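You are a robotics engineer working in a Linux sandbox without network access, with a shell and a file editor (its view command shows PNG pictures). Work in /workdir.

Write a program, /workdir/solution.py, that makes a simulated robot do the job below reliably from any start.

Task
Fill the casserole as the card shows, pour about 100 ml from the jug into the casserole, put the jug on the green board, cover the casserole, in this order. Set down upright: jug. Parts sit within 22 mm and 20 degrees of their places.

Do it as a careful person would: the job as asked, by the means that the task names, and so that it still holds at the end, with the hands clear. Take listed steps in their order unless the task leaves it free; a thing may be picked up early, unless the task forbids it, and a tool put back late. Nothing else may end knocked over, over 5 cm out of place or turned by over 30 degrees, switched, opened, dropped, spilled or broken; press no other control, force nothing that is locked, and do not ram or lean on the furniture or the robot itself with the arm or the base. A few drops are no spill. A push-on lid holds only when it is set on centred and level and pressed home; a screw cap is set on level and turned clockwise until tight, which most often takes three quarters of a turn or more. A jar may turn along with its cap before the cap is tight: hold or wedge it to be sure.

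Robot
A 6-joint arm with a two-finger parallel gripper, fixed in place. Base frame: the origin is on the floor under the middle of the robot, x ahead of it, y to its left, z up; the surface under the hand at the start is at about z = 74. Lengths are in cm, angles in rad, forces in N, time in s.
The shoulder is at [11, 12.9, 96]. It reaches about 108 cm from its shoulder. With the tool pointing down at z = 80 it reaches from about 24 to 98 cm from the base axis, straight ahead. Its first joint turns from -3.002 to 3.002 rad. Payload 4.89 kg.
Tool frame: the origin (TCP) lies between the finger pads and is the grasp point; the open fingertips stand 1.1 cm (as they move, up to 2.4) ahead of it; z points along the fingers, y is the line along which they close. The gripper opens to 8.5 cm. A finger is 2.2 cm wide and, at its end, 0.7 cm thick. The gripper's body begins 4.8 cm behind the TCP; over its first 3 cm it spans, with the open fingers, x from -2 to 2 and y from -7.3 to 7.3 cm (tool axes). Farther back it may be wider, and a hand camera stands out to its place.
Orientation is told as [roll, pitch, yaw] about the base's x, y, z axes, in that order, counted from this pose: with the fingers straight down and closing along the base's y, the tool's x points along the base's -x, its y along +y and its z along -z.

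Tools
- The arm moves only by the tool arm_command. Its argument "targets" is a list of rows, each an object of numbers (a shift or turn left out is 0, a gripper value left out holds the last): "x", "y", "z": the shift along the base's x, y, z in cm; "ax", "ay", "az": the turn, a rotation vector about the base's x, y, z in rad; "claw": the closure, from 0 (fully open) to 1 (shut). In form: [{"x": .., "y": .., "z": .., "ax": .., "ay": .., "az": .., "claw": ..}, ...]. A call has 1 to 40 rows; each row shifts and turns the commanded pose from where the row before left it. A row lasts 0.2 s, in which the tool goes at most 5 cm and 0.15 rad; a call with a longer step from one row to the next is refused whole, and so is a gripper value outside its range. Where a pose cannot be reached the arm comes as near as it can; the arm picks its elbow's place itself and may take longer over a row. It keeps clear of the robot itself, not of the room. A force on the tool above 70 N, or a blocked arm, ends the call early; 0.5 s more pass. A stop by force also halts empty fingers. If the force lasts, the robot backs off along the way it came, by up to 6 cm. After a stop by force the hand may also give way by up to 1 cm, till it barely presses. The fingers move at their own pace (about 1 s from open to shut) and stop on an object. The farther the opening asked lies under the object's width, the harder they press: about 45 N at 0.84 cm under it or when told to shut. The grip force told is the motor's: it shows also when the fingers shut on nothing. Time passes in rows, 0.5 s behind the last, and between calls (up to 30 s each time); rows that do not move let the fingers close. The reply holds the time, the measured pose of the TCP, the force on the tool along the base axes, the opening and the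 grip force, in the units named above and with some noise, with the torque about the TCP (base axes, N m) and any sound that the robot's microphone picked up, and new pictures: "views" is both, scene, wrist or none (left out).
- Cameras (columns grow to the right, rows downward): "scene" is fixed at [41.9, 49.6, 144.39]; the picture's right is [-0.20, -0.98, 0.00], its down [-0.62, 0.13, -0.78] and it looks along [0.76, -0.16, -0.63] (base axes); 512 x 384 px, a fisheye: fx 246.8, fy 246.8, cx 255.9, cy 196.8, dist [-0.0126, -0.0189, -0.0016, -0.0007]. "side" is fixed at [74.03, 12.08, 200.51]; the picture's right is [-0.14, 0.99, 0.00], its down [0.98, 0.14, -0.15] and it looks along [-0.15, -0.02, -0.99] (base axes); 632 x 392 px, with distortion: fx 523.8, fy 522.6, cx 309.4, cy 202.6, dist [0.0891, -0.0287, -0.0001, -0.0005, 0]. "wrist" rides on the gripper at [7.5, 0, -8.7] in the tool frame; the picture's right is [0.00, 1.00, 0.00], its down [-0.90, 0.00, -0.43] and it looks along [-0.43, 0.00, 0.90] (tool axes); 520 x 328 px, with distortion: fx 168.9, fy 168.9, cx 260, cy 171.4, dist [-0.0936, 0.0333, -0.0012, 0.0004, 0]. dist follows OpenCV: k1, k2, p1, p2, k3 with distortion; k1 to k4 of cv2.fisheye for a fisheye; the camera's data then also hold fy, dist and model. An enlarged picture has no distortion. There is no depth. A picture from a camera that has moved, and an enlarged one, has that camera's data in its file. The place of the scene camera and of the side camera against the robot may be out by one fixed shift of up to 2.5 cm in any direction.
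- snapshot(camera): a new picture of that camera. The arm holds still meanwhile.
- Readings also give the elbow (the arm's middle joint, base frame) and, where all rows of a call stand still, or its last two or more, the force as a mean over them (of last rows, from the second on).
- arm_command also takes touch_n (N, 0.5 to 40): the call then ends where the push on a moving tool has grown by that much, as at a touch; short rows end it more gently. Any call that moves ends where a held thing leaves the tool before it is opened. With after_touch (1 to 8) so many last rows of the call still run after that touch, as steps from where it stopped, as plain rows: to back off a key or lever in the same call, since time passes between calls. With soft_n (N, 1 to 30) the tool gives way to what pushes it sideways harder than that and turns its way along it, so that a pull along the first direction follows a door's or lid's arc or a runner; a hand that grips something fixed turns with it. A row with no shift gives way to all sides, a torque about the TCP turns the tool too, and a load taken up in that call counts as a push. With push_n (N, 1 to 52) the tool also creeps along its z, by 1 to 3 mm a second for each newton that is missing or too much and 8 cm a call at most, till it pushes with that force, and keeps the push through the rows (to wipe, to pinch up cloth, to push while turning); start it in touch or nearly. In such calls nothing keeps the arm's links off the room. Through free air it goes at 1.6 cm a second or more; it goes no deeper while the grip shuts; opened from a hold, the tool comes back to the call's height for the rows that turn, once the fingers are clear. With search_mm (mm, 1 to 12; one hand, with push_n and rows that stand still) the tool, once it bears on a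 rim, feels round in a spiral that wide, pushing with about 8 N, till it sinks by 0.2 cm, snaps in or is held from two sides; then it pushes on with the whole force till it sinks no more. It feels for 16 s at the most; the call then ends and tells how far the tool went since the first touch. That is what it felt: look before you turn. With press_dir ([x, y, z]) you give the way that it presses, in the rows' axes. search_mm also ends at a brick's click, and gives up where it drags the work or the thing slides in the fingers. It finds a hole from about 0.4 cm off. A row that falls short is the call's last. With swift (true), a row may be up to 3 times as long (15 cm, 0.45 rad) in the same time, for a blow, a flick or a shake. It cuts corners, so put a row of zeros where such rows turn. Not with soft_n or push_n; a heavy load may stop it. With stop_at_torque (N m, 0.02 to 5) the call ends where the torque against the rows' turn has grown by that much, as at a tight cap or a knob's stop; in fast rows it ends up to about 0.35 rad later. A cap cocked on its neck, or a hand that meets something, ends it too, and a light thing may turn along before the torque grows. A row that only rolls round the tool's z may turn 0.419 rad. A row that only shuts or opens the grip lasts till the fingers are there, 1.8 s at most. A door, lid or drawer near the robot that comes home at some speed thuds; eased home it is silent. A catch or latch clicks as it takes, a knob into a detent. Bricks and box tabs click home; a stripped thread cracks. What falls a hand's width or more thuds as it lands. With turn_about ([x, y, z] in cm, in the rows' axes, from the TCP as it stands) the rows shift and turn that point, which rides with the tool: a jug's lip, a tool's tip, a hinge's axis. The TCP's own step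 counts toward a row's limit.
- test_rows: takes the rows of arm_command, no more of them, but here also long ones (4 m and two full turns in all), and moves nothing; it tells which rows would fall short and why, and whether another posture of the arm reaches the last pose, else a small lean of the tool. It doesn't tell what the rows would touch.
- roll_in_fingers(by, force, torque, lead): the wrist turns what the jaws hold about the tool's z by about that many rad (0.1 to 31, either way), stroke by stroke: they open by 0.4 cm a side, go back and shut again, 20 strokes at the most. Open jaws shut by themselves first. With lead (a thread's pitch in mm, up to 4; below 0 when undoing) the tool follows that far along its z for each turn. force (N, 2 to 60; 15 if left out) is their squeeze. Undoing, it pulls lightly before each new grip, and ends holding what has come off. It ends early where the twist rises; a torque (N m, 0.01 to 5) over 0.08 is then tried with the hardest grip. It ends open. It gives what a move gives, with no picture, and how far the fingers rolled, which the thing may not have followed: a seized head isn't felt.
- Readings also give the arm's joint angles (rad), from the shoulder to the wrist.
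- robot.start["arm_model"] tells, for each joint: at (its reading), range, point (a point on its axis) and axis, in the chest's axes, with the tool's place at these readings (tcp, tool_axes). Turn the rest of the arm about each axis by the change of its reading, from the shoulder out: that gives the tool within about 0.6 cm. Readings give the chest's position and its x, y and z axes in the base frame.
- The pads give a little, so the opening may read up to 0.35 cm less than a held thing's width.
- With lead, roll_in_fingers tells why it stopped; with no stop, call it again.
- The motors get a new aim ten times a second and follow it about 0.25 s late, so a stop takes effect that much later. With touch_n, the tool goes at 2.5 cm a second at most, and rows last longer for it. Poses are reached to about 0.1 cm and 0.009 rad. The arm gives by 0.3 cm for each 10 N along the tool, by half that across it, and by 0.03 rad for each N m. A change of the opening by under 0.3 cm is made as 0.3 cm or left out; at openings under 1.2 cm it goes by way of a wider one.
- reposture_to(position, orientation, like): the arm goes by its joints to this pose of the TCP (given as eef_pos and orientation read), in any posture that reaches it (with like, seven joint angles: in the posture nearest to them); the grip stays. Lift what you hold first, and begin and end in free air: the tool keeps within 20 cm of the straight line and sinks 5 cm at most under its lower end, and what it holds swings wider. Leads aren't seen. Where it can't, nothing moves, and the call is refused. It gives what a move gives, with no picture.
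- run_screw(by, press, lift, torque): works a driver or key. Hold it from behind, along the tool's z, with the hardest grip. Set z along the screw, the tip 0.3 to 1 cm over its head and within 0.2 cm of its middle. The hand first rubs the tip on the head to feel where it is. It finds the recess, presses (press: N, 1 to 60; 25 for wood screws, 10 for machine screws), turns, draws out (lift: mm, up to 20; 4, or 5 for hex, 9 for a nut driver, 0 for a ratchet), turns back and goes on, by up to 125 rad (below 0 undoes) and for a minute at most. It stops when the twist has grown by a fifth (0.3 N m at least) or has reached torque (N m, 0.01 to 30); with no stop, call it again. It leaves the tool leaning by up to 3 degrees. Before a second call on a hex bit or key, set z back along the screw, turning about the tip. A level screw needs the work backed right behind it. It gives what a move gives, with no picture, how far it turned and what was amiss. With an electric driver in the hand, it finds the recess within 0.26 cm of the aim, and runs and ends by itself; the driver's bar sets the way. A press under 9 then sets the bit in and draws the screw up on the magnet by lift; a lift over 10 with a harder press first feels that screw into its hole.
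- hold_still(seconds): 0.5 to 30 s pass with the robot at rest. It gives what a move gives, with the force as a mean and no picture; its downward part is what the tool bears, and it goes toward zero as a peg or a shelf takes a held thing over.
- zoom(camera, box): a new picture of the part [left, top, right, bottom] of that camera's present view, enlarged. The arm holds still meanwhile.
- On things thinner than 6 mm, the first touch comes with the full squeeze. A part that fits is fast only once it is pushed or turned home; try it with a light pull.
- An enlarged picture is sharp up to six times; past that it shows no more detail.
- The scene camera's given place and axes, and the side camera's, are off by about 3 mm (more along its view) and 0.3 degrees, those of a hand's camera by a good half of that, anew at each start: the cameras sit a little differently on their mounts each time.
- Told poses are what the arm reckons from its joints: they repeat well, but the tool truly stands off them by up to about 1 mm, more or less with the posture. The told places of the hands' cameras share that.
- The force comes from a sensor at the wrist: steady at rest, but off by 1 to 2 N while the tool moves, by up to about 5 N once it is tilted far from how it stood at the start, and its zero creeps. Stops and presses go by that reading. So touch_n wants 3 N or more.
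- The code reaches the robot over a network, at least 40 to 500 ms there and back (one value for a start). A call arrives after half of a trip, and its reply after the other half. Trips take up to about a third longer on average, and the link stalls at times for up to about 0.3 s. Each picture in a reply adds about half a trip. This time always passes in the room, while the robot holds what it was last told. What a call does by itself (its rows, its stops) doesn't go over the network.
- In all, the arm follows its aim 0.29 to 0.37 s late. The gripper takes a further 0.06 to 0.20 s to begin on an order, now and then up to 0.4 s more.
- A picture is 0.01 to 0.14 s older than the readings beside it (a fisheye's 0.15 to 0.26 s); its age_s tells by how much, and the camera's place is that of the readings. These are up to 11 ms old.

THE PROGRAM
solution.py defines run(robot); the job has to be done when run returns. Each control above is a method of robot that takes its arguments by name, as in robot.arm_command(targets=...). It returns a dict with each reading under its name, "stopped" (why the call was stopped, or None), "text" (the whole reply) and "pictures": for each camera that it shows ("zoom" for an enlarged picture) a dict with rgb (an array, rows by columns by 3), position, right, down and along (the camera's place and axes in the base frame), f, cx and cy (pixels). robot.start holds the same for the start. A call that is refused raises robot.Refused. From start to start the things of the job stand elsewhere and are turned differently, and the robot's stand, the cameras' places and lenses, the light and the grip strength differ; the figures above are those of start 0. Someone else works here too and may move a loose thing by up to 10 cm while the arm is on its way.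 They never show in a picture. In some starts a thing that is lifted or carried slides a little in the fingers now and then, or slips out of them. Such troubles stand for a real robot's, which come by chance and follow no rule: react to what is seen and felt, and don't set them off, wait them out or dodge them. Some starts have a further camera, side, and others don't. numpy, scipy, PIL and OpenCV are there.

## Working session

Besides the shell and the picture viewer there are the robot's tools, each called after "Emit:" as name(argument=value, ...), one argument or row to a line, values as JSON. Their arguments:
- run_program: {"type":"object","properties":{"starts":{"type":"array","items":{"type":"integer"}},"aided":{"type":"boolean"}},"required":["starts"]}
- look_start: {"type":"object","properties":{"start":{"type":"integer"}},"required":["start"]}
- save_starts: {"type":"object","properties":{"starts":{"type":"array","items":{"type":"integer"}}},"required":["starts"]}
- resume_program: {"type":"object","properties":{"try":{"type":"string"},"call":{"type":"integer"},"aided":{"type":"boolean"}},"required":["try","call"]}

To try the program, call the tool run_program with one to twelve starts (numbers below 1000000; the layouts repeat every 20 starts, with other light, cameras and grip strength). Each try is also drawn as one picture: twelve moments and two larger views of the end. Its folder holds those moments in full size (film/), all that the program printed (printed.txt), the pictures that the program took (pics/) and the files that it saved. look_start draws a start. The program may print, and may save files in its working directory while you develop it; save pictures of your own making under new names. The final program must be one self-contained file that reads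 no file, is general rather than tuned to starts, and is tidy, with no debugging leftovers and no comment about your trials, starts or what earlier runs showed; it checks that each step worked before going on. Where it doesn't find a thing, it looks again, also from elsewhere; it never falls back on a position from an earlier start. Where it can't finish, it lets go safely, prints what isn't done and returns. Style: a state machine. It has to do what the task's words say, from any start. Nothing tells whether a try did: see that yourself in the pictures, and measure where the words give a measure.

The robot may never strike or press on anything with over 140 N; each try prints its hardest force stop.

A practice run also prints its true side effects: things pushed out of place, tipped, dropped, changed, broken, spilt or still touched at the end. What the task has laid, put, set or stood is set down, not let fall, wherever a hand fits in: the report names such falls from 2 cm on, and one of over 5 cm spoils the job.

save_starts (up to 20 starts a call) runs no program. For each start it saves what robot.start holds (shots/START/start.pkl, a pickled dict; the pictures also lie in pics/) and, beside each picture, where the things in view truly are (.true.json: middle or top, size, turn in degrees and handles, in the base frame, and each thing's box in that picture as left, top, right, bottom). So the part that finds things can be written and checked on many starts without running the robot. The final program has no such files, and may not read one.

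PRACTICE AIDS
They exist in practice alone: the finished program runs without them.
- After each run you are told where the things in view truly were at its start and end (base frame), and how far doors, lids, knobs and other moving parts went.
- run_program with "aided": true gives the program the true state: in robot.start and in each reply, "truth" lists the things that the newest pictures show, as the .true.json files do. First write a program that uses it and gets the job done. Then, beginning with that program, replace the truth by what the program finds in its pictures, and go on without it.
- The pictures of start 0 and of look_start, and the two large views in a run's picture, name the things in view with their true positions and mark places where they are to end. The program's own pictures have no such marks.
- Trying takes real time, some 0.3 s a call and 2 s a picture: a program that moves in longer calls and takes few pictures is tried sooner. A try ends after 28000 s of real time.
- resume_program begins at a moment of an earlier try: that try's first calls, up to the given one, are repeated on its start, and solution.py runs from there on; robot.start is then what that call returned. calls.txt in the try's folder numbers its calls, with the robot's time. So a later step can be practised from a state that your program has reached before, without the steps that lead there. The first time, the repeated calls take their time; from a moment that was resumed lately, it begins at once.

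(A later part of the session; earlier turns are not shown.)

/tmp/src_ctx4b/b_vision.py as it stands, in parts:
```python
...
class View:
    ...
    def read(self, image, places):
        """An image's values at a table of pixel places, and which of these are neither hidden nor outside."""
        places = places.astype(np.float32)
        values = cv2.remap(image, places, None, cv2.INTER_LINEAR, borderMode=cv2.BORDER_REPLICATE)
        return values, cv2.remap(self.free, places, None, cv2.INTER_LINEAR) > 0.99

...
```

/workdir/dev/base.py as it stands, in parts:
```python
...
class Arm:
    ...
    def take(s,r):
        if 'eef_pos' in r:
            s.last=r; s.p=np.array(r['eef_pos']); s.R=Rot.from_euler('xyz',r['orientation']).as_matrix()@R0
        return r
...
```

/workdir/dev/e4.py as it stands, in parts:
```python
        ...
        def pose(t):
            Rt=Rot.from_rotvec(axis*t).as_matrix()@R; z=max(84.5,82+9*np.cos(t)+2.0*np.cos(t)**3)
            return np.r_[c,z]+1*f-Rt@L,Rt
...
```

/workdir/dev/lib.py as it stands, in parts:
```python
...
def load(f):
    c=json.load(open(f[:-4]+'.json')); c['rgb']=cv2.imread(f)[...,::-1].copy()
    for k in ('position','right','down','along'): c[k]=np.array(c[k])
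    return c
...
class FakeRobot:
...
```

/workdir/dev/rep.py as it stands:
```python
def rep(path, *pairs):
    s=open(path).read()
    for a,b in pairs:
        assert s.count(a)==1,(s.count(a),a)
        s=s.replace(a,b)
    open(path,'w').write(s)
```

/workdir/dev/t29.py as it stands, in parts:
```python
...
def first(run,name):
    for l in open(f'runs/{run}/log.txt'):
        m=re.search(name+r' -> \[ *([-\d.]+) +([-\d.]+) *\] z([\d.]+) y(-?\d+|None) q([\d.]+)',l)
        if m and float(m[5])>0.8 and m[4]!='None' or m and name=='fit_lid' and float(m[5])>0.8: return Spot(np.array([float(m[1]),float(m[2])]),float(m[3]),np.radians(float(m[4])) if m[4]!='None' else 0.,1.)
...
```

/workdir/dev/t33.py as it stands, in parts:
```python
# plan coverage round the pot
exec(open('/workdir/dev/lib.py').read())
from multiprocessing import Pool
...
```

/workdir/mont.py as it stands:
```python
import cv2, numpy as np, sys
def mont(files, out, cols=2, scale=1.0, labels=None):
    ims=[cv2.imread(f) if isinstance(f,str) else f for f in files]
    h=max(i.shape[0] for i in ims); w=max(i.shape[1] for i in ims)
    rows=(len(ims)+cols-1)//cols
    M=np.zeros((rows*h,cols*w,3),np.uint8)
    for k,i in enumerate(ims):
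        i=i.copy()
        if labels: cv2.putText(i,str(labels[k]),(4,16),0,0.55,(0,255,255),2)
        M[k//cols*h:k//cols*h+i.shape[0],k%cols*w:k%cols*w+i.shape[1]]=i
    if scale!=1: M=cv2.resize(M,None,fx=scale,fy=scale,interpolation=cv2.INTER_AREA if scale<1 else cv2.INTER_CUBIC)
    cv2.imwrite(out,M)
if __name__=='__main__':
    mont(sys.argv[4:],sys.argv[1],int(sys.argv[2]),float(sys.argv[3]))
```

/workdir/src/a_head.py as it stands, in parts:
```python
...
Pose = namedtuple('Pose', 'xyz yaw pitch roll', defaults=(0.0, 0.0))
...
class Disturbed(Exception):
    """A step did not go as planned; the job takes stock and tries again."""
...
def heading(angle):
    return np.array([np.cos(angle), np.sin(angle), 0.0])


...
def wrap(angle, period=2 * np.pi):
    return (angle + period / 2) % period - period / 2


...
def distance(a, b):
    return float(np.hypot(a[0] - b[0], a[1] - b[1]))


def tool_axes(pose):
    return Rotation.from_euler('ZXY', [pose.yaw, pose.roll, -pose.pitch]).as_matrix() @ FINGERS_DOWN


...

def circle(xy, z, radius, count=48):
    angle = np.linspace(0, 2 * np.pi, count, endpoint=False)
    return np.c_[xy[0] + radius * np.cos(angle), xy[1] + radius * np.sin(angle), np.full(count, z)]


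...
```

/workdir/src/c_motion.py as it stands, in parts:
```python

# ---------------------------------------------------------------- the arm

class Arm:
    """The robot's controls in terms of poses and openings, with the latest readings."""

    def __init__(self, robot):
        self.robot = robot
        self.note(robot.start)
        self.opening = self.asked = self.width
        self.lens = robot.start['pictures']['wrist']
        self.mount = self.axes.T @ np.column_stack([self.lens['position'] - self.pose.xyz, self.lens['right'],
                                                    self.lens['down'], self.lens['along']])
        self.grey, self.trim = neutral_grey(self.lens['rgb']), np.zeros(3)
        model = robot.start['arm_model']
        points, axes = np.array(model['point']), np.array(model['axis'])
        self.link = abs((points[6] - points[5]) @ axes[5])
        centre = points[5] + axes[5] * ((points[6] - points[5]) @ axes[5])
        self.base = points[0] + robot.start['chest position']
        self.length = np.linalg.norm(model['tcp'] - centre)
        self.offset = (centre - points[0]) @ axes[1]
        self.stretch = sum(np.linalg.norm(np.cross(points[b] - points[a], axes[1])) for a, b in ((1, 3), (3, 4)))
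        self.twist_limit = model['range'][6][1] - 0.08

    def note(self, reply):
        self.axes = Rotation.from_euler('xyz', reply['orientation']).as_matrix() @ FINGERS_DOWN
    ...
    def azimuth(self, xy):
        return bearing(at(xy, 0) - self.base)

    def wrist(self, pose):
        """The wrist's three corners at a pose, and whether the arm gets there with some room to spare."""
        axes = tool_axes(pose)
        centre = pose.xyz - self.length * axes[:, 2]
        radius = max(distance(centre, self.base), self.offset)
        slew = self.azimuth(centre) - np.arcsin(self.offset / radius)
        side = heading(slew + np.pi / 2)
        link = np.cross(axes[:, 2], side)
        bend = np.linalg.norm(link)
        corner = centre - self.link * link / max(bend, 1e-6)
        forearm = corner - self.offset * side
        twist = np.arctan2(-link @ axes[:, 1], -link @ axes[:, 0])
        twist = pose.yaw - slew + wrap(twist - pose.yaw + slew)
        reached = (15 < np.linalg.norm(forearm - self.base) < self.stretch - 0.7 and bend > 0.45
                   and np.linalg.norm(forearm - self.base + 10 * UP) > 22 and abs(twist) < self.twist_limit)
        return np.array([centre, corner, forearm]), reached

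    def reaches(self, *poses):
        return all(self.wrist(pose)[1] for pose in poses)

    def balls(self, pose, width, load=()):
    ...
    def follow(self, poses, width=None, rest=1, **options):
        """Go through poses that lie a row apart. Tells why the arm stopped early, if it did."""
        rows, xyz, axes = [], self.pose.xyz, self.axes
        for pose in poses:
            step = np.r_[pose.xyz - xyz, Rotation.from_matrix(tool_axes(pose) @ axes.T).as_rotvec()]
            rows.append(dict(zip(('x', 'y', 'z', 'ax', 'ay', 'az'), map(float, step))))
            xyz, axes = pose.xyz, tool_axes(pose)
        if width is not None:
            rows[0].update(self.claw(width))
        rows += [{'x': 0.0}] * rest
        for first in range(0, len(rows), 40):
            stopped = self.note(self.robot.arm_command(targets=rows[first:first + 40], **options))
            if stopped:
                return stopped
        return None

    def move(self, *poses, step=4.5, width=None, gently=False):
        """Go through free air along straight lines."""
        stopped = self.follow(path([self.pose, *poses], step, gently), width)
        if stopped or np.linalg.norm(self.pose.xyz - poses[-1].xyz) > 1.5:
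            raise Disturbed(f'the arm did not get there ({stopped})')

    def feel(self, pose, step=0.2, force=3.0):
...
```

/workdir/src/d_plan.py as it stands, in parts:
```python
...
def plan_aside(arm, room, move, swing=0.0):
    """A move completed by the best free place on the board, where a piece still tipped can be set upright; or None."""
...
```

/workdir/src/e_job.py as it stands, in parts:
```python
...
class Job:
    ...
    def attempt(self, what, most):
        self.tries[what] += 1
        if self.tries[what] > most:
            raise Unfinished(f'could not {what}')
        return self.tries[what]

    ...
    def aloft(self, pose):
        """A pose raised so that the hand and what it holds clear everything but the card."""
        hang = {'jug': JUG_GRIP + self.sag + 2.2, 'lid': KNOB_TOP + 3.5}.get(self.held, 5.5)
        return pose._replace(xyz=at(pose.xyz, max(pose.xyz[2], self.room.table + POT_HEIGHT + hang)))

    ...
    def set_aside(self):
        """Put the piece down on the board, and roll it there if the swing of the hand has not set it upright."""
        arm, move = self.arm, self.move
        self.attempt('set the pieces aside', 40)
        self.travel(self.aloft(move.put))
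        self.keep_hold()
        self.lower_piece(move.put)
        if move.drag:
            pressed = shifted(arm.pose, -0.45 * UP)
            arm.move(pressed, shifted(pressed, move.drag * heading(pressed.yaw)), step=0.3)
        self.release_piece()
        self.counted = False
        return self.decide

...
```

Emit:
run_program(
  starts=[64],
  aided=true,
)

```text
start 64: the program ran to its end; ended at 89 s after 498 calls; force stops 0; side effects: none; picture: runs/037_start64/film.png
truly, at the start (base frame, cm): casserole middle [63.5, -53.6, 78.3], turned -138.0 degrees; seared beef joint middle [13.4, -63.2, 76.7], turned 44.0 degrees; seared beef joint middle [23.3, -54.8, 76.7], turned 38.0 degrees; carrot chunk middle [28.4, -85.6, 76.2], turned 97.0 degrees; carrot chunk middle [33.2, -81.4, 76.2], turned 44.0 degrees; carrot chunk middle [38.1, -77.3, 76.2], turned -176.0 degrees; carrot chunk middle [43.0, -73.2, 76.2], turned 93.0 degrees; carrot chunk middle [24.3, -80.8, 76.2], turned 86.0 degrees; potato half middle [20.2, -76.0, 76.0], turned 132.0 degrees; potato half middle [25.1, -71.8, 76.0], turned -138.0 degrees; potato half middle [29.9, -67.7, 76.0], turned 156.0 degrees; potato half middle [34.8, -63.6, 76.0], turned 76.0 degrees; potato half middle [38.9, -68.4, 76.0], turned 147.0 degrees; peeled shallot middle [29.2, -76.6, 76.4], turned 47.0 degrees; peeled shallot middle [34.0, -72.5, 76.4], turned 128.0 degrees; carrot round middle [15.9, -70.9, 75.4], turned 154.0 degrees
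truly, at the end (base frame, cm): casserole middle [63.5, -53.6, 78.3], turned -138.0 degrees; seared beef joint middle [13.4, -63.2, 76.7], turned 44.0 degrees; seared beef joint middle [23.3, -54.8, 76.7], turned 38.0 degrees; carrot chunk middle [28.4, -85.6, 76.2], turned 97.0 degrees; carrot chunk middle [33.2, -81.4, 76.2], turned 44.0 degrees; carrot chunk middle [38.1, -77.3, 76.2], turned -176.0 degrees; carrot chunk middle [43.0, -73.2, 76.2], turned 93.0 degrees; carrot chunk middle [24.3, -80.8, 76.2], turned 86.0 degrees; potato half middle [20.2, -76.0, 76.0], turned 132.0 degrees; potato half middle [25.1, -71.8, 76.0], turned -138.0 degrees; potato half middle [29.9, -67.7, 76.0], turned 156.0 degrees; potato half middle [34.8, -63.6, 76.0], turned 76.0 degrees; potato half middle [38.9, -68.4, 76.0], turned 147.0 degrees; peeled shallot middle [29.2, -76.6, 76.4], turned 47.0 degrees; peeled shallot middle [34.0, -72.5, 76.4], turned 128.0 degrees; carrot round middle [15.9, -70.9, 75.4], turned 154.0 degrees
```

```bash
cd /workdir && cat runs/037_start64/log.txt | cut -c1-900 | head -5; python - <<'E'
exec(open('dev/lib.py').read())
import re,collections
res=pickle.load(open('runs/037_start64/reach.pkl','rb'))
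arm=Arm(FakeRobot(64))
c=collections.Counter(re.sub(r'[-\d.]+','#',t)[:260] for p,t in res)
for k,v in c.most_common(): print(v,k)
E
```

```text
   0.0   # [ 16.03 -41.27 110.26] y0 p-0 r-0 w8.53/0.00 0.0N [0. 0. 0.] 
   0.0 {'stopped': None, 'text': "would fall short: row 6 (row 6: the arm would meet the robot's body; short by 2.0 cm and 0.157 rad; no clear posture reaches the last pose from here; it does with the tool turned by [0.087, 0.244, 0.0] rad about the base axes)", 'would fall short': "row 6 (row 6: the arm would meet the robot's body; short by 2.0 cm and 0.157 rad; no clear posture reaches the last pose from here; it does with the tool turned by [0.087, 0.244, 0.0] rad about the base axes)", 'truth': [{'name': 'casserole', 'centre': [63.5, -53.6, 78.3], 'size': [34.4, 26.0, 8.5], 'yaw': -138.0, 'tilt': 0, 'foot_top_z': [74.0, 82.5]}, {'name': 'seared beef joint', 'centre': [13.4, -63.2, 76.7], 'size': [10.0, 5.0, 3.8], 'yaw': 44.0, 'tilt': 0, 'foot_top_z': [74.8, 78.6]}, {'name': 'seared beef joint', 'centre': [23.3, -54.8, 76.7], 'size': [10.0, 5.0, 3.8], 'yaw': 38.0, 'tilt': 0, 'foot_top
   0.0 STATE <lambda>
478 every row is in reach
7 would fall short: row # (row #: the arm would meet the robot's body; short by # cm and # rad; no clear posture reaches the last pose from here; it does with the tool turned by [#, #, #] rad about the base axes)
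4 would fall short: row #, #, # (row #: the arm would meet the robot's body; short by # cm and # rad; no clear posture reaches the last pose from here; it does with the tool turned by [#, #, #] rad about the base axes)
2 would fall short: row #, # (row #: the arm would meet the robot's body; short by # cm and # rad; no clear posture reaches the last pose from here; it does with the tool turned by [#, #, #] rad about the base axes)
1 would fall short: row #, #, #, #, # (row #: the arm would meet the robot's body; short by # cm and # rad; no clear posture reaches the last pose from here; it does with the tool turned by [#, #, #] rad about the base axes)
1 would fall short: row # (row #: the arm would meet the robot's body; short by # cm and # rad; another posture of the arm reaches the last pose)
1 would fall short: row #, # (row #: the arm would meet the robot's body; short by # cm and # rad; another posture of the arm reaches the last pose)
1 would fall short: row #, #, # (row #: the arm would meet the robot's body; short by # cm and # rad; another posture of the arm reaches the last pose)
1 would fall short: row #, #, #, #, # (row #: the arm would meet the robot's body; short by # cm and # rad; another posture of the arm reaches the last pose)
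1 would fall short: row #, #, #, # (row #: the arm would meet the robot's body; short by # cm and # rad; another posture of the arm reaches the last pose)
```

```bash
cd /workdir && python - <<'E'
exec(open('dev/lib.py').read())
import re,collections
res=pickle.load(open('runs/037_start64/reach.pkl','rb'))
arm=Arm(FakeRobot(64))
print(arm.link,arm.length,arm.offset,arm.stretch,arm.base)
rows=[]
for p,t in res:
    p=Pose(*p); (c,co,fa),ok=arm.wrist(p)
    az=arm.azimuth(p.xyz)
    ax=tool_axes(p)
    slew=arm.azimuth(c)-np.arcsin(arm.offset/max(distance(c,arm.base),arm.offset)); side=heading(slew+np.pi/2)
    cam=p.xyz+ax@[7.8,0,-9.6]
    # elbow
    sh=arm.base+0*side; d=fa-arm.base; L=np.linalg.norm(d)
    l1,l2=42.3,39.2
    a=(l1*l1-l2*l2+L*L)/(2*L); h=np.sqrt(max(l1*l1-a*a,0)); n=np.cross(d/L,side); n=n*np.sign(n[2])
    el=arm.base+a*d/L+h*n
    def seg(q,a,b):
        t=np.clip((q-a)@(b-a)/((b-a)@(b-a)),0,1); return np.linalg.norm(q-a-t*(b-a))
    rows.append(('short' in t, distance(p.xyz,arm.base),np.degrees(wrap(p.yaw-slew)),np.degrees(p.pitch),p.xyz[2],ax[:,2]@side,seg(cam,el,fa),seg(p.xyz-10*ax[:,2],el,fa), np.linalg.norm(fa-arm.base),re.findall(r'short by [^;]*',t)))
for r in sorted(rows,key=lambda r:r[6])[:45]: print('X' if r[0] else ' ',np.array(r[1:-1]),r[-1])
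print()
for r in sorted(rows,key=lambda r:r[6])[45:]:
    if r[0]: print('X' if r[0] else ' ',np.array(r[1:-1]),r[-1])
E
```

```text
9.995842000000001 24.212003269132378 13.397608999999997 81.69534146318041 [ 6.01  0.01 95.99]
  [ 75.51  65.66 -60.    88.    -0.79   6.71  13.45  76.45] []
  [ 54.86  75.23 -60.    88.    -0.84   7.22  12.75  51.28] []
  [ 41.22  55.13 -60.    88.    -0.71   7.95  14.52  47.26] []
  [ 65.79  82.64 -60.    77.5   -0.86   8.65  12.42  58.45] []
  [ 73.58  68.42 -45.    88.    -0.66   9.1   15.2   71.57] []
  [ 45.99  70.   -45.    88.    -0.66   9.13  15.11  44.08] []
  [ 47.01  47.18 -60.    88.    -0.64   9.55  15.48  55.99] []
  [ 45.74  87.2  -60.    77.5   -0.86   9.77  12.33  36.6 ] []
  [ 56.46  54.93 -45.    77.5   -0.58   9.82  16.16  57.74] []
  [ 53.35  88.38 -60.    88.    -0.87  10.08  12.32  43.66] []
  [ 68.36  82.64 -45.    77.5   -0.7   10.23  14.64  60.54] []
  [ 51.9   50.37 -45.    77.5   -0.54  10.4   16.55  54.54] []
  [ 36.51  84.1  -45.    77.5   -0.7   10.43  14.61  28.15] []
  [ 52.36  50.13 -45.    88.    -0.54  10.43  16.58  56.81] []
  [ 39.54  90.73 -60.    77.5   -0.87  10.69  12.31  29.3 ] []
  [ 36.13  65.59 -30.    77.5   -0.46  11.76  17.55  31.7 ] []
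  [ 49.    37.36 -60.    77.5   -0.53  11.78  16.77  59.81] []
  [ 45.92  69.71 -30.    88.    -0.47  11.8   17.4   42.95] []
  [ 53.67  69.81 -30.    77.5   -0.47  11.8   17.4   48.21] []
  [ 56.6   36.72 -60.    77.5   -0.52  11.86  16.86  67.58] []
  [ 45.83  72.79 -30.    88.    -0.48  11.89  17.31  42.15] []
  [ 50.32  35.97 -60.    88.    -0.51  11.91  16.96  62.68] []
  [ 73.57  57.52 -30.    88.    -0.42  11.98  17.91  72.24] []
  [ 52.1   93.72 -45.    88.    -0.71  12.01  14.58  41.75] []
  [ 56.71  80.65 -30.    77.5   -0.49  12.36  17.13  48.83] []
  [ 40.02  81.08 -30.    88.    -0.49  12.4   17.13  34.8 ] []
  [ 52.85  82.12 -30.    88.    -0.5   12.49  17.11  46.6 ] []
  [ 59.1   27.3  -60.    88.    -0.4   12.69  18.16  73.24] []
X [ 39.13 111.24 -60.    77.5   -0.81  12.76  13.06  25.43] ['short by 0.6 cm and 0.052 rad']
  [ 53.75  89.99 -30.    88.    -0.5   13.3   17.06  45.62] []
  [ 76.19  42.42 -30.    77.5   -0.34  13.32  18.79  76.02] []
  [ 64.82  12.6  -60.    88.    -0.19  13.37  18.99  80.6 ] []
X [ 45.26 101.7  -60.    88.    -0.85  13.38  12.59  31.03] ['short by 0.2 cm and 0.07 rad']
  [ 56.65  28.22 -60.    77.5   -0.41  13.54  18.04  69.57] []
  [ 45.55  29.64 -60.    77.5   -0.43  13.58  17.84  58.18] []
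  [ 48.4   27.85 -60.    77.5   -0.4   13.96  18.09  61.37] []
X [ 39.79  36.48 -30.    77.5   -0.3   14.09  19.19  40.52] ['short by 1.0 cm and 0.087 rad']
  [ 82.08  97.74 -30.    88.    -0.5   14.3   17.11  71.52] []
  [ 53.83  34.59 -30.    88.    -0.28  14.35  19.32  57.05] []
  [ 76.69  33.1  -30.    77.5   -0.27  14.57  19.43  77.83] []
  [ 57.28  16.34 -60.    88.    -0.24  14.8   19.65  72.87] []
  [ 71.91 109.29 -45.    77.5   -0.67  14.9   15.07  56.89] []
  [ 47.49  30.69 -30.    88.    -0.26  14.93  19.6   51.44] []
  [ 58.72  24.23 -45.    77.5   -0.29  15.2   19.26  66.81] []
  [ 62.3   14.44 -60.    77.5   -0.22  15.25  19.92  76.98] []

X [ 39.9   -7.59 -45.    77.5    0.09  21.32  22.74  46.92] ['short by 1.4 cm and 0.105 rad']
X [46.2  55.89 30.   77.5   0.41 21.68 25.28 23.53] ['short by 2.1 cm and 0.087 rad']
X [ 44.59 -11.75 -30.    77.5    0.1   21.84  22.81  45.43] ['short by 6.0 cm and 0.262 rad']
X [ 41.48 -81.87  20.    77.5   -0.34  24.34  18.77  30.23] ['short by 3.7 cm and 0.314 rad']
X [ 43.4  -31.43 -30.    77.5    0.26  24.75  24.1   40.62] ['short by 3.4 cm and 0.279 rad']
X [ 35.43 -55.65   0.    77.5    0.    25.27  21.94  23.51] ['short by 7.8 cm and 0.087 rad']
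X [ 65.68 114.88  30.    88.     0.45  25.31  25.58  58.42] ['short by 1.3 cm and 0.297 rad']
X [ 63.38 155.14  20.    88.     0.14  25.89  23.15  61.76] ['short by 1.7 cm and 0.593 rad']
X [52.09 92.36 45.   88.    0.71 26.3  27.39 34.3 ] ['short by 2.1 cm and 0.384 rad']
X [ 39.49 161.24  45.    88.     0.23  27.33  23.83  46.46] ['short by 1.4 cm and 0.489 rad']
X [ 55.81 114.58  45.    77.5    0.64  27.49  26.95  45.66] ['short by 3.1 cm and 0.297 rad']
X [ 42.56 147.68  45.    88.     0.38  27.66  25.01  45.67] ['short by 0.3 cm and 0.07 rad']
X [ 54.31 122.76  45.    88.     0.59  27.7   26.61  49.14] ['short by 1.5 cm and 0.367 rad']
X [ 41.13 -66.21 -30.    88.     0.46  28.77  25.6   32.06] ['short by 0.6 cm and 0.175 rad']
X [  54.34 -130.85  -60.     77.5     0.66   30.11   26.76   28.99] ['short by 0.9 cm and 0.157 rad']
X [  64.3  -104.42  -45.     88.      0.68   31.91   27.24   43.44] ['short by 1.7 cm and 0.576 rad']
```

```bash
cd /workdir && python - <<'E'
exec(open('dev/lib.py').read())
import re,collections
res=pickle.load(open('runs/037_start64/reach.pkl','rb'))
arm=Arm(FakeRobot(64))
res.append((Pose(np.array([11.23, -64.84, 88.1]), np.radians(-18), np.radians(45)),'short by 2.0 cm;'))
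rows=[]
for p,t in res:
    p=Pose(*p); (c,co,fa),ok=arm.wrist(p)
    az=arm.azimuth(p.xyz); ax=tool_axes(p)
    cam=p.xyz+ax@[7.8,0,-9.6]
    rows.append(('short' in t, np.degrees(az),distance(p.xyz,arm.base),np.degrees(p.yaw),np.degrees(p.pitch),*p.xyz,*c,*co,*fa,t[:42]))
for r in sorted(rows,key=lambda r:r[1]):
    if r[0] or r[1]<-80: print('X' if r[0] else ' ',np.round(np.array(r[1:-1])).astype(int),r[-1] if r[0] else '')
E
```

```text
X [-97  66  -4  30  -2 -65  88 -14 -64 109  -9 -56 111 -21 -50 111] would fall short: row 4, 5, 6 (row 4: the 
X [-96  63  44  20  -1 -63  88  -7 -69 111  -3 -60 114 -16 -55 114] would fall short: row 4, 5, 6 (row 4: the 
  [ -96   61 -109    0    0  -61   78    0  -61  102    3  -51  102  -10  -47  102] 
  [ -95   65 -172   45    0  -64   88   17  -62  105   18  -52  103    4  -52  103] 
  [ -95   53 -181   45    1  -53   78   19  -53   95   19  -43   95    5  -43   95] 
X [ -94   40 -125  -45    3  -40   78   -7  -54   95   -4  -47  102  -16  -41  102] would fall short: row 2, 3, 4, 5, 6 (row 2
X [ -94   43 -152  -30    3  -43   78   -7  -49   98   -3  -41  103  -14  -34  103] would fall short: row 3, 5, 6 (row 3: the 
  [ -93   66 -226   45    2  -66   78   14  -79   95   15  -70  100    1  -69  100] 
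  [ -93   81 -166   30    2  -81   88   14  -78  109   14  -69  107    1  -68  107] 
X [-92  46 -67  30   4 -46  78  -1 -35  98   5 -27  95  -7 -20  95] would fall short: row 4, 5, 6 (row 4: the 
X [ -92   45 -125  -30    4  -45   78   -2  -55   98    1  -46  103  -11  -41  103] would fall short: row 6 (row 6: the arm wo
  [-92  66 -53  20   4 -66  78  -1 -59 100   2 -50  98 -10 -45  98] 
  [ -92   67 -249    0    4  -67   88    4  -67  112    7  -57  112   -7  -54  112] 
  [ -91   61 -155   30    4  -61   88   15  -56  109   16  -46  106    3  -45  106] 
X [ -91   41 -180   20    5  -41   78   13  -42  100   15  -32  100    2  -30  100] would fall short: row 3, 4, 5, 6 (row 3: t
  [ -91   73 -206   30    5  -73   78   15  -79   98   16  -69  101    3  -68  101] 
  [-91  45 -77 -45   6 -45  88   9 -62 105  11 -55 112  -3 -53 112] 
  [ -91   49 -118   20    6  -49   78    9  -42  100   12  -32   97   -1  -29   97] 
  [-90  68  54 -45   5 -68  78  16 -54  95  16 -47  88   3 -46  88] 
  [-90  63 -75  45   6 -62  78   2 -46  95   5 -39  88  -8 -34  88] 
  [-90  60  29   0   6 -60  88   6 -60 112   9 -50 112  -4 -47 112] 
  [ -89   47 -105  -60    6  -47   88    1  -67  100    2  -62  109  -10  -59  109] 
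  [ -89   83 -199    0    7  -83   88    7  -83  112    9  -73  112   -4  -71  112] 
X [-89  56  -6  45   7 -56  78 -10 -54  95  -5 -46  98 -17 -39  98] would fall short: row 5, 6 (row 5: the arm
  [ -89   84 -181   20    8  -84   78   16  -84  100   17  -74  100    3  -74  100] 
  [ -89   87 -169  -30    8  -87   78   -4  -89   98   -1  -79  101  -14  -76  101] 
  [ -88   57 -159   45    8  -57   88   24  -51  105   23  -42  102   10  -43  102] 
  [ -87   71 -145    0    9  -71   88    9  -71  112   11  -61  112   -3  -59  112] 
X [-87  40 -60 -30   8 -40  78  14 -50  98  15 -41 103   2 -40 103] would fall short: row 3 (row 3: the arm wo
  [-87  79 -20  45  10 -79  78  -6 -73  95  -3 -64  95 -15 -59  95] 
  [ -87   81 -180   45   11  -81   78   28  -81   95   27  -71   96   14  -72   96] 
X [-86  39  34 -60   9 -39  78  26 -27  90  24 -19  84  11 -22  84] would fall short: row 3, 6 (row 3: the arm
  [-86  59 -68 -45  10 -59  78  16 -74  95  16 -67 101   3 -67 101] 
X [ -86   64 -218  -45   11  -64   88   -3  -54  105    1  -45  103  -11  -39  103] would fall short: row 6 (row 6: the arm wo
  [-85  57 -81   0  11 -57  78  11 -57 102  12 -47 102  -1 -45 102] 
X [-85  65 -18  45  11 -65  88  -5 -60 105  -1 -50 106 -13 -45 106] short by 2.0 cm;
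  [-85  74   1  20  12 -73  78   4 -74 100   6 -64 101  -7 -61 101] 
  [-85  54   4 -30  11 -54  88  23 -53 109  22 -43 109   9 -44 109] 
  [-85  63 -62  20  12 -62  88   8 -55 111  10 -46 108  -3 -43 108] 
  [ -85   62 -245   45   12  -62   88   19  -77  105   19  -70  112    6  -70  112] 
  [ -84   55 -143  -45   12  -54   88   -2  -64  105    1  -57  111  -12  -53  111] 
  [-84  69 -54  45  14 -69  78   4 -55  95   6 -47  89  -7 -43  89] 
X [-83  52 -26  45  13 -52  88  -3 -44 105   2 -35 106 -10 -29 106] would fall short: row 6 (row 6: the arm wo
X [-82  54  10  45  14 -54  88  -3 -57 105   0 -49 110 -12 -43 110] would fall short: row 6 (row 6: the arm wo
  [-82  73  -1   0  17 -72  88  17 -72 112  17 -62 112   4 -62 112] 
  [-82  50 -47 -60  13 -50  88  28 -65 100  27 -59 108  14 -61 108] 
  [-81  45  36  30  13 -44  88   3 -51 109   6 -43 113  -7 -38 113] 
  [ -81   79 -247  -30   18  -78   88   13  -67  109   14  -58  104    1  -57  104] 
  [ -81   51 -222   20   14  -50   78   20  -56  100   20  -46  103    7  -46  103] 
X [-80  43  35  45  13 -42  88  -1 -52 105   2 -45 112 -10 -40 112] would fall short: row 4, 5, 6 (row 4: the 
X [ -75   41 -178  -30   17  -40   88    5  -40  109    8  -31  111   -4  -26  111] would fall short: row 6 (row 6: the arm wo
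X [-72  39  60  45  18 -38  88   9 -52 105  11 -45 112  -2 -43 112] would fall short: row 5, 6 (row 5: the arm
X [ -24   54 -188  -60   56  -22   78   35  -20   90   31  -14   82   20  -21   82] would fall short: row 6 (row 6: the arm wo
X [ 17  45 128 -60  49  13  88  36  30 100  28  26  97  34  14  97] would fall short: row 6 (row 6: the arm wo
X [ 47  35 -31   0  30  26  78  30  26 102  21  22 102  27  10 102] would fall short: row 2, 3, 4, 5, 6 (row 2
```

View /workdir/runs/037_start64/film.png

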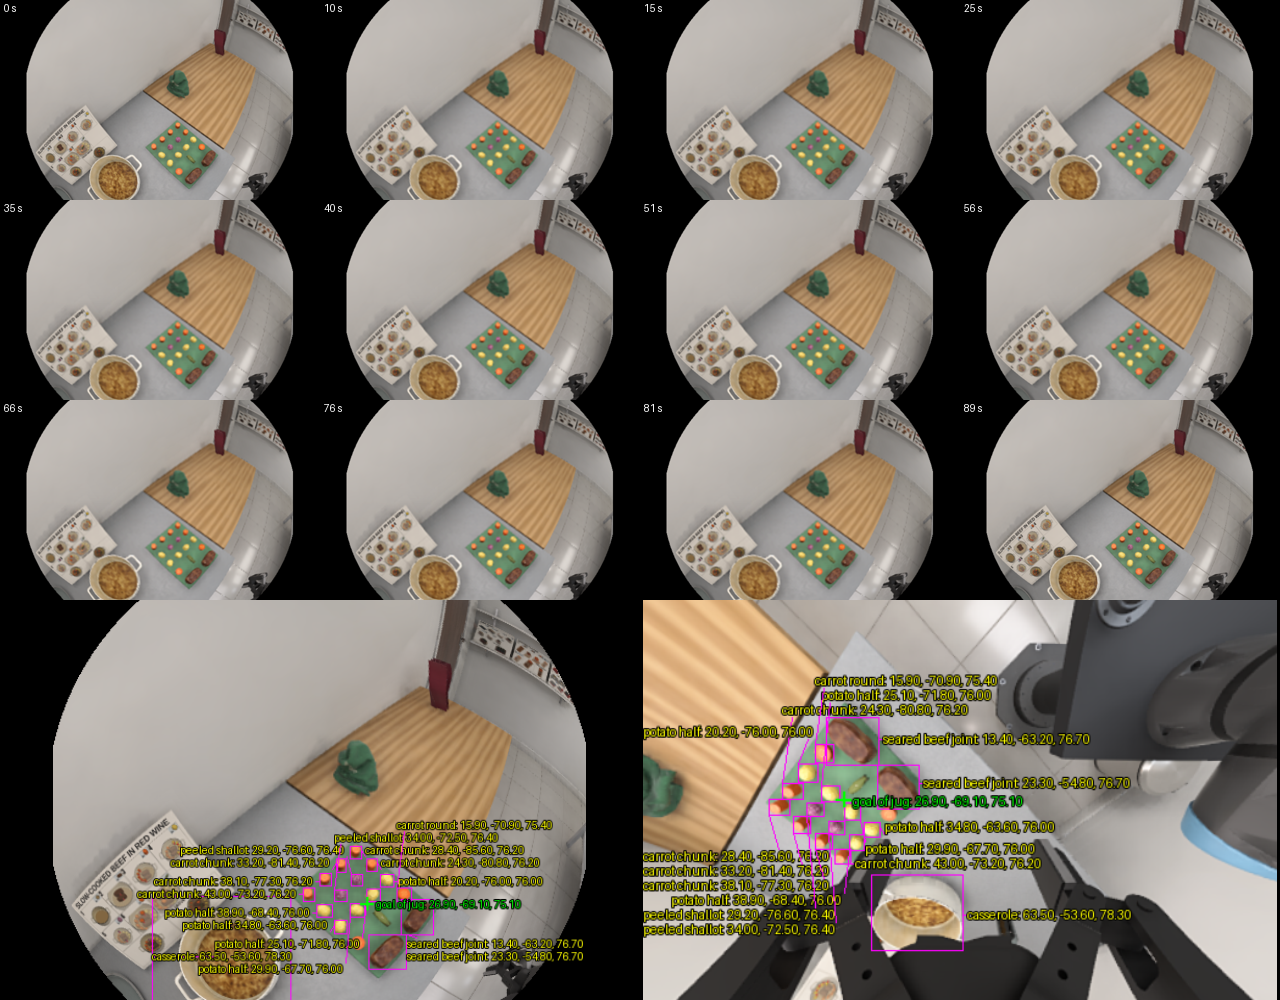

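```bash
cd /workdir && python - <<'E'
exec(open('dev/rep.py').read())
rep('src/c_motion.py',
("""        self.twist_limit = model['range'][6][1] - 0.08
""","""        self.twist_limit = model['range'][6][1] - 0.08
        self.missed = []
"""),
("""        reached = (15 < np.linalg.norm(forearm - self.base) < self.stretch - 0.7 and bend > 0.45
""","""        reached = (15 < np.linalg.norm(forearm - self.base) < self.stretch - 0.7 and bend > 0.45 and abs(slew) < MOST_SLEW
"""),
("""        return all(self.wrist(pose)[1] for pose in poses)
""","""        return all(self.wrist(pose)[1] and not any(similar(pose, other) for other in self.missed) for pose in poses)
"""),
("""        if stopped or np.linalg.norm(self.pose.xyz - poses[-1].xyz) > 1.5:
            raise Disturbed(f'the arm did not get there ({stopped})')
""","""        if stopped:
            raise Disturbed(f'the arm was stopped ({stopped})')
        if np.linalg.norm(self.pose.xyz - poses[-1].xyz) > 1.5 or not similar(self.pose, poses[-1]):
            self.missed.append(poses[-1])
            raise Disturbed('the arm did not get there')
"""),
("""# ---------------------------------------------------------------- the arm

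""","""# ---------------------------------------------------------------- the arm

MOST_SLEW = 1.9


"""))
rep('src/a_head.py',
("""def circle(xy""","""def similar(first, last):
    return np.linalg.norm(first.xyz - last.xyz) < 4 and np.abs(wrap(np.subtract(first[1:], last[1:]))).max() < 0.25


def circle(xy"""))
rep('src/e_job.py',
("""        self.attempt('set the pieces aside', 40)
""","""        self.attempt('set the pieces aside', 40)
        if not arm.reaches(self.aloft(move.put)):
            move = self.move = plan_aside(arm, self.room, move, move.put.pitch - move.take.pitch) or move
"""))
E
W=150 dev/tailog.sh 036_start76 170 330 '  # ' | head -90
```

```text
 175.3 FORCED DROP [carrot chunk, [1.46, 1.46], [[0, 0.99], [1.40, 1], [2.65, 0.94], [2.80, 0.85]], 2, [-39, 17, 0.52, [0.22, 9]], 0.50, 0.40, False] 
 175.3 DISTURBED the arm did not get there (forced)
 175.3 STATE recover
 177.8 STATE decide
 177.8 STATE count_pieces
 181.3    pic 26 survey_board
 181.3      find_board -> [ 53.15 -16.9 ] z74.85 y53 q0.95
 181.3      find_pieces -> [potato half[ 44.8  -12.25] z74.85 y51 q0.97, carrot round[48.75 -6.9 ] z74.85 y0 q0.96, carrot chunk[ 40.95 -17.3 ] z74.85
 187.2    pic 27 count_pieces
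 187.2      find_pieces -> [carrot round[48.73 -6.95] z74.85 y0 q0.96, carrot round[ 64.07 -18.55] z74.85 y0 q0.95]
 187.2 STATE decide
 187.2 STATE examine_piece
 190.7    pic 28 examine_piece
 192.9    pic 29 examine_piece
 195.2    pic 30 examine_piece
 195.2      fit_tumbled -> carrot round[48.91 -6.9 ] z74.85 y-13 q0.91
 195.2 STATE decide
 195.2 STATE examine_piece
 199.7    pic 31 examine_piece
 201.9    pic 32 examine_piece
 204.1    pic 33 examine_piece
 204.1      fit_tumbled -> carrot round[ 64.22 -18.47] z74.85 y-78 q0.91
 204.1 STATE decide
 204.1 STATE choose_piece
 204.1 STATE take_piece
 209.3    pic 34 sight_piece
 209.3      find_pieces -> [carrot chunk[ 47.48 -30.1 ] z74.85 y0 q0.97]
 233.6 FORCED DROP [carrot chunk, [1.46, 1.46], [[0, 0.99], [1.40, 1], [2.65, 0.94], [2.80, 0.85]], 2, [-39, 17, 0.52, [0.22, 9]], 0.50, 0.40, False] 
 233.6 DISTURBED the arm did not get there (forced)
 233.6 STATE recover
 236.0 STATE decide
 236.0 STATE count_pieces
 238.9    pic 35 survey_board
 238.9      find_board -> [ 53.13 -16.92] z74.85 y53 q0.95
 238.9      find_pieces -> [potato half[ 44.76 -12.24] z74.85 y53 q0.97, carrot round[48.73 -6.92] z74.85 y0 q0.96, carrot round[ 64.05 -18.44] z74.85
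 245.9    pic 36 count_pieces
 245.9      find_pieces -> [carrot chunk[56.6  19.43] z74.05 y0 q0.92]
 248.6    pic 37 look_into_casserole
 248.6      track_pot -> [69.38 27.55] z74.05 y-89 q1.00
 248.6      find_pieces -> [beef joint[73.01 27.23] z74.58 y90 q0.73]
 248.6      find_pieces -> [beef joint[66.07 27.65] z74.58 y90 q0.84]
 252.2    pic 38 look_into_casserole
 252.2      track_pot -> [69.38 27.55] z74.05 y-89 q1.00
 254.7    pic 39 look_into_casserole
 254.7      track_pot -> [69.38 27.55] z74.05 y-89 q1.00
 254.7      find_pieces -> []
 254.7 STATE decide
 254.7 STATE examine_piece
 257.5    pic 40 examine_piece
 259.8    pic 41 examine_piece
 262.0    pic 42 examine_piece
 262.0      fit_tumbled -> carrot chunk[56.65 19.45] z74.05 y-97 q0.90
 262.0 STATE decide
 262.0 STATE choose_piece
 262.0 STATE take_piece
 266.8    pic 43 sight_piece
 266.8      find_pieces -> [carrot chunk[56.73 19.45] z74.05 y0 q0.95]
 277.5 STATE decide
 277.5 STATE place_piece
 279.8    pic 44 casserole_in_place
 279.8      track_pot -> [69.38 27.55] z74.05 y-89 q0.98
 289.6 STATE check_piece
 289.6    pic 45 check_piece
 289.6      find_pieces -> [carrot chunk[76.88 32.01] z74.58 y0 q0.78]
 289.6 STATE decide
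 289.6 STATE choose_piece
 289.6 STATE take_piece
 294.9    pic 46 sight_piece
 294.9      find_pieces -> [carrot chunk[ 42.37 -26.21] z74.85 y0 q0.96]
 304.6 STATE decide
 304.6 STATE place_piece
 309.0    pic 47 casserole_in_place
 309.0      track_pot -> [69.38 27.55] z74.05 y-89 q0.98
 319.1 STATE check_piece
 319.1    pic 48 check_piece
 319.1      find_pieces -> [carrot chunk[73.77 35.34] z74.58 y0 q0.79]
 319.1 STATE decide
 319.1 STATE choose_piece
 319.1 STATE take_piece
 324.2    pic 49 sight_piece
 324.2      find_pieces -> [carrot chunk[ 41.06 -17.33] z74.85 y0 q0.96]
```

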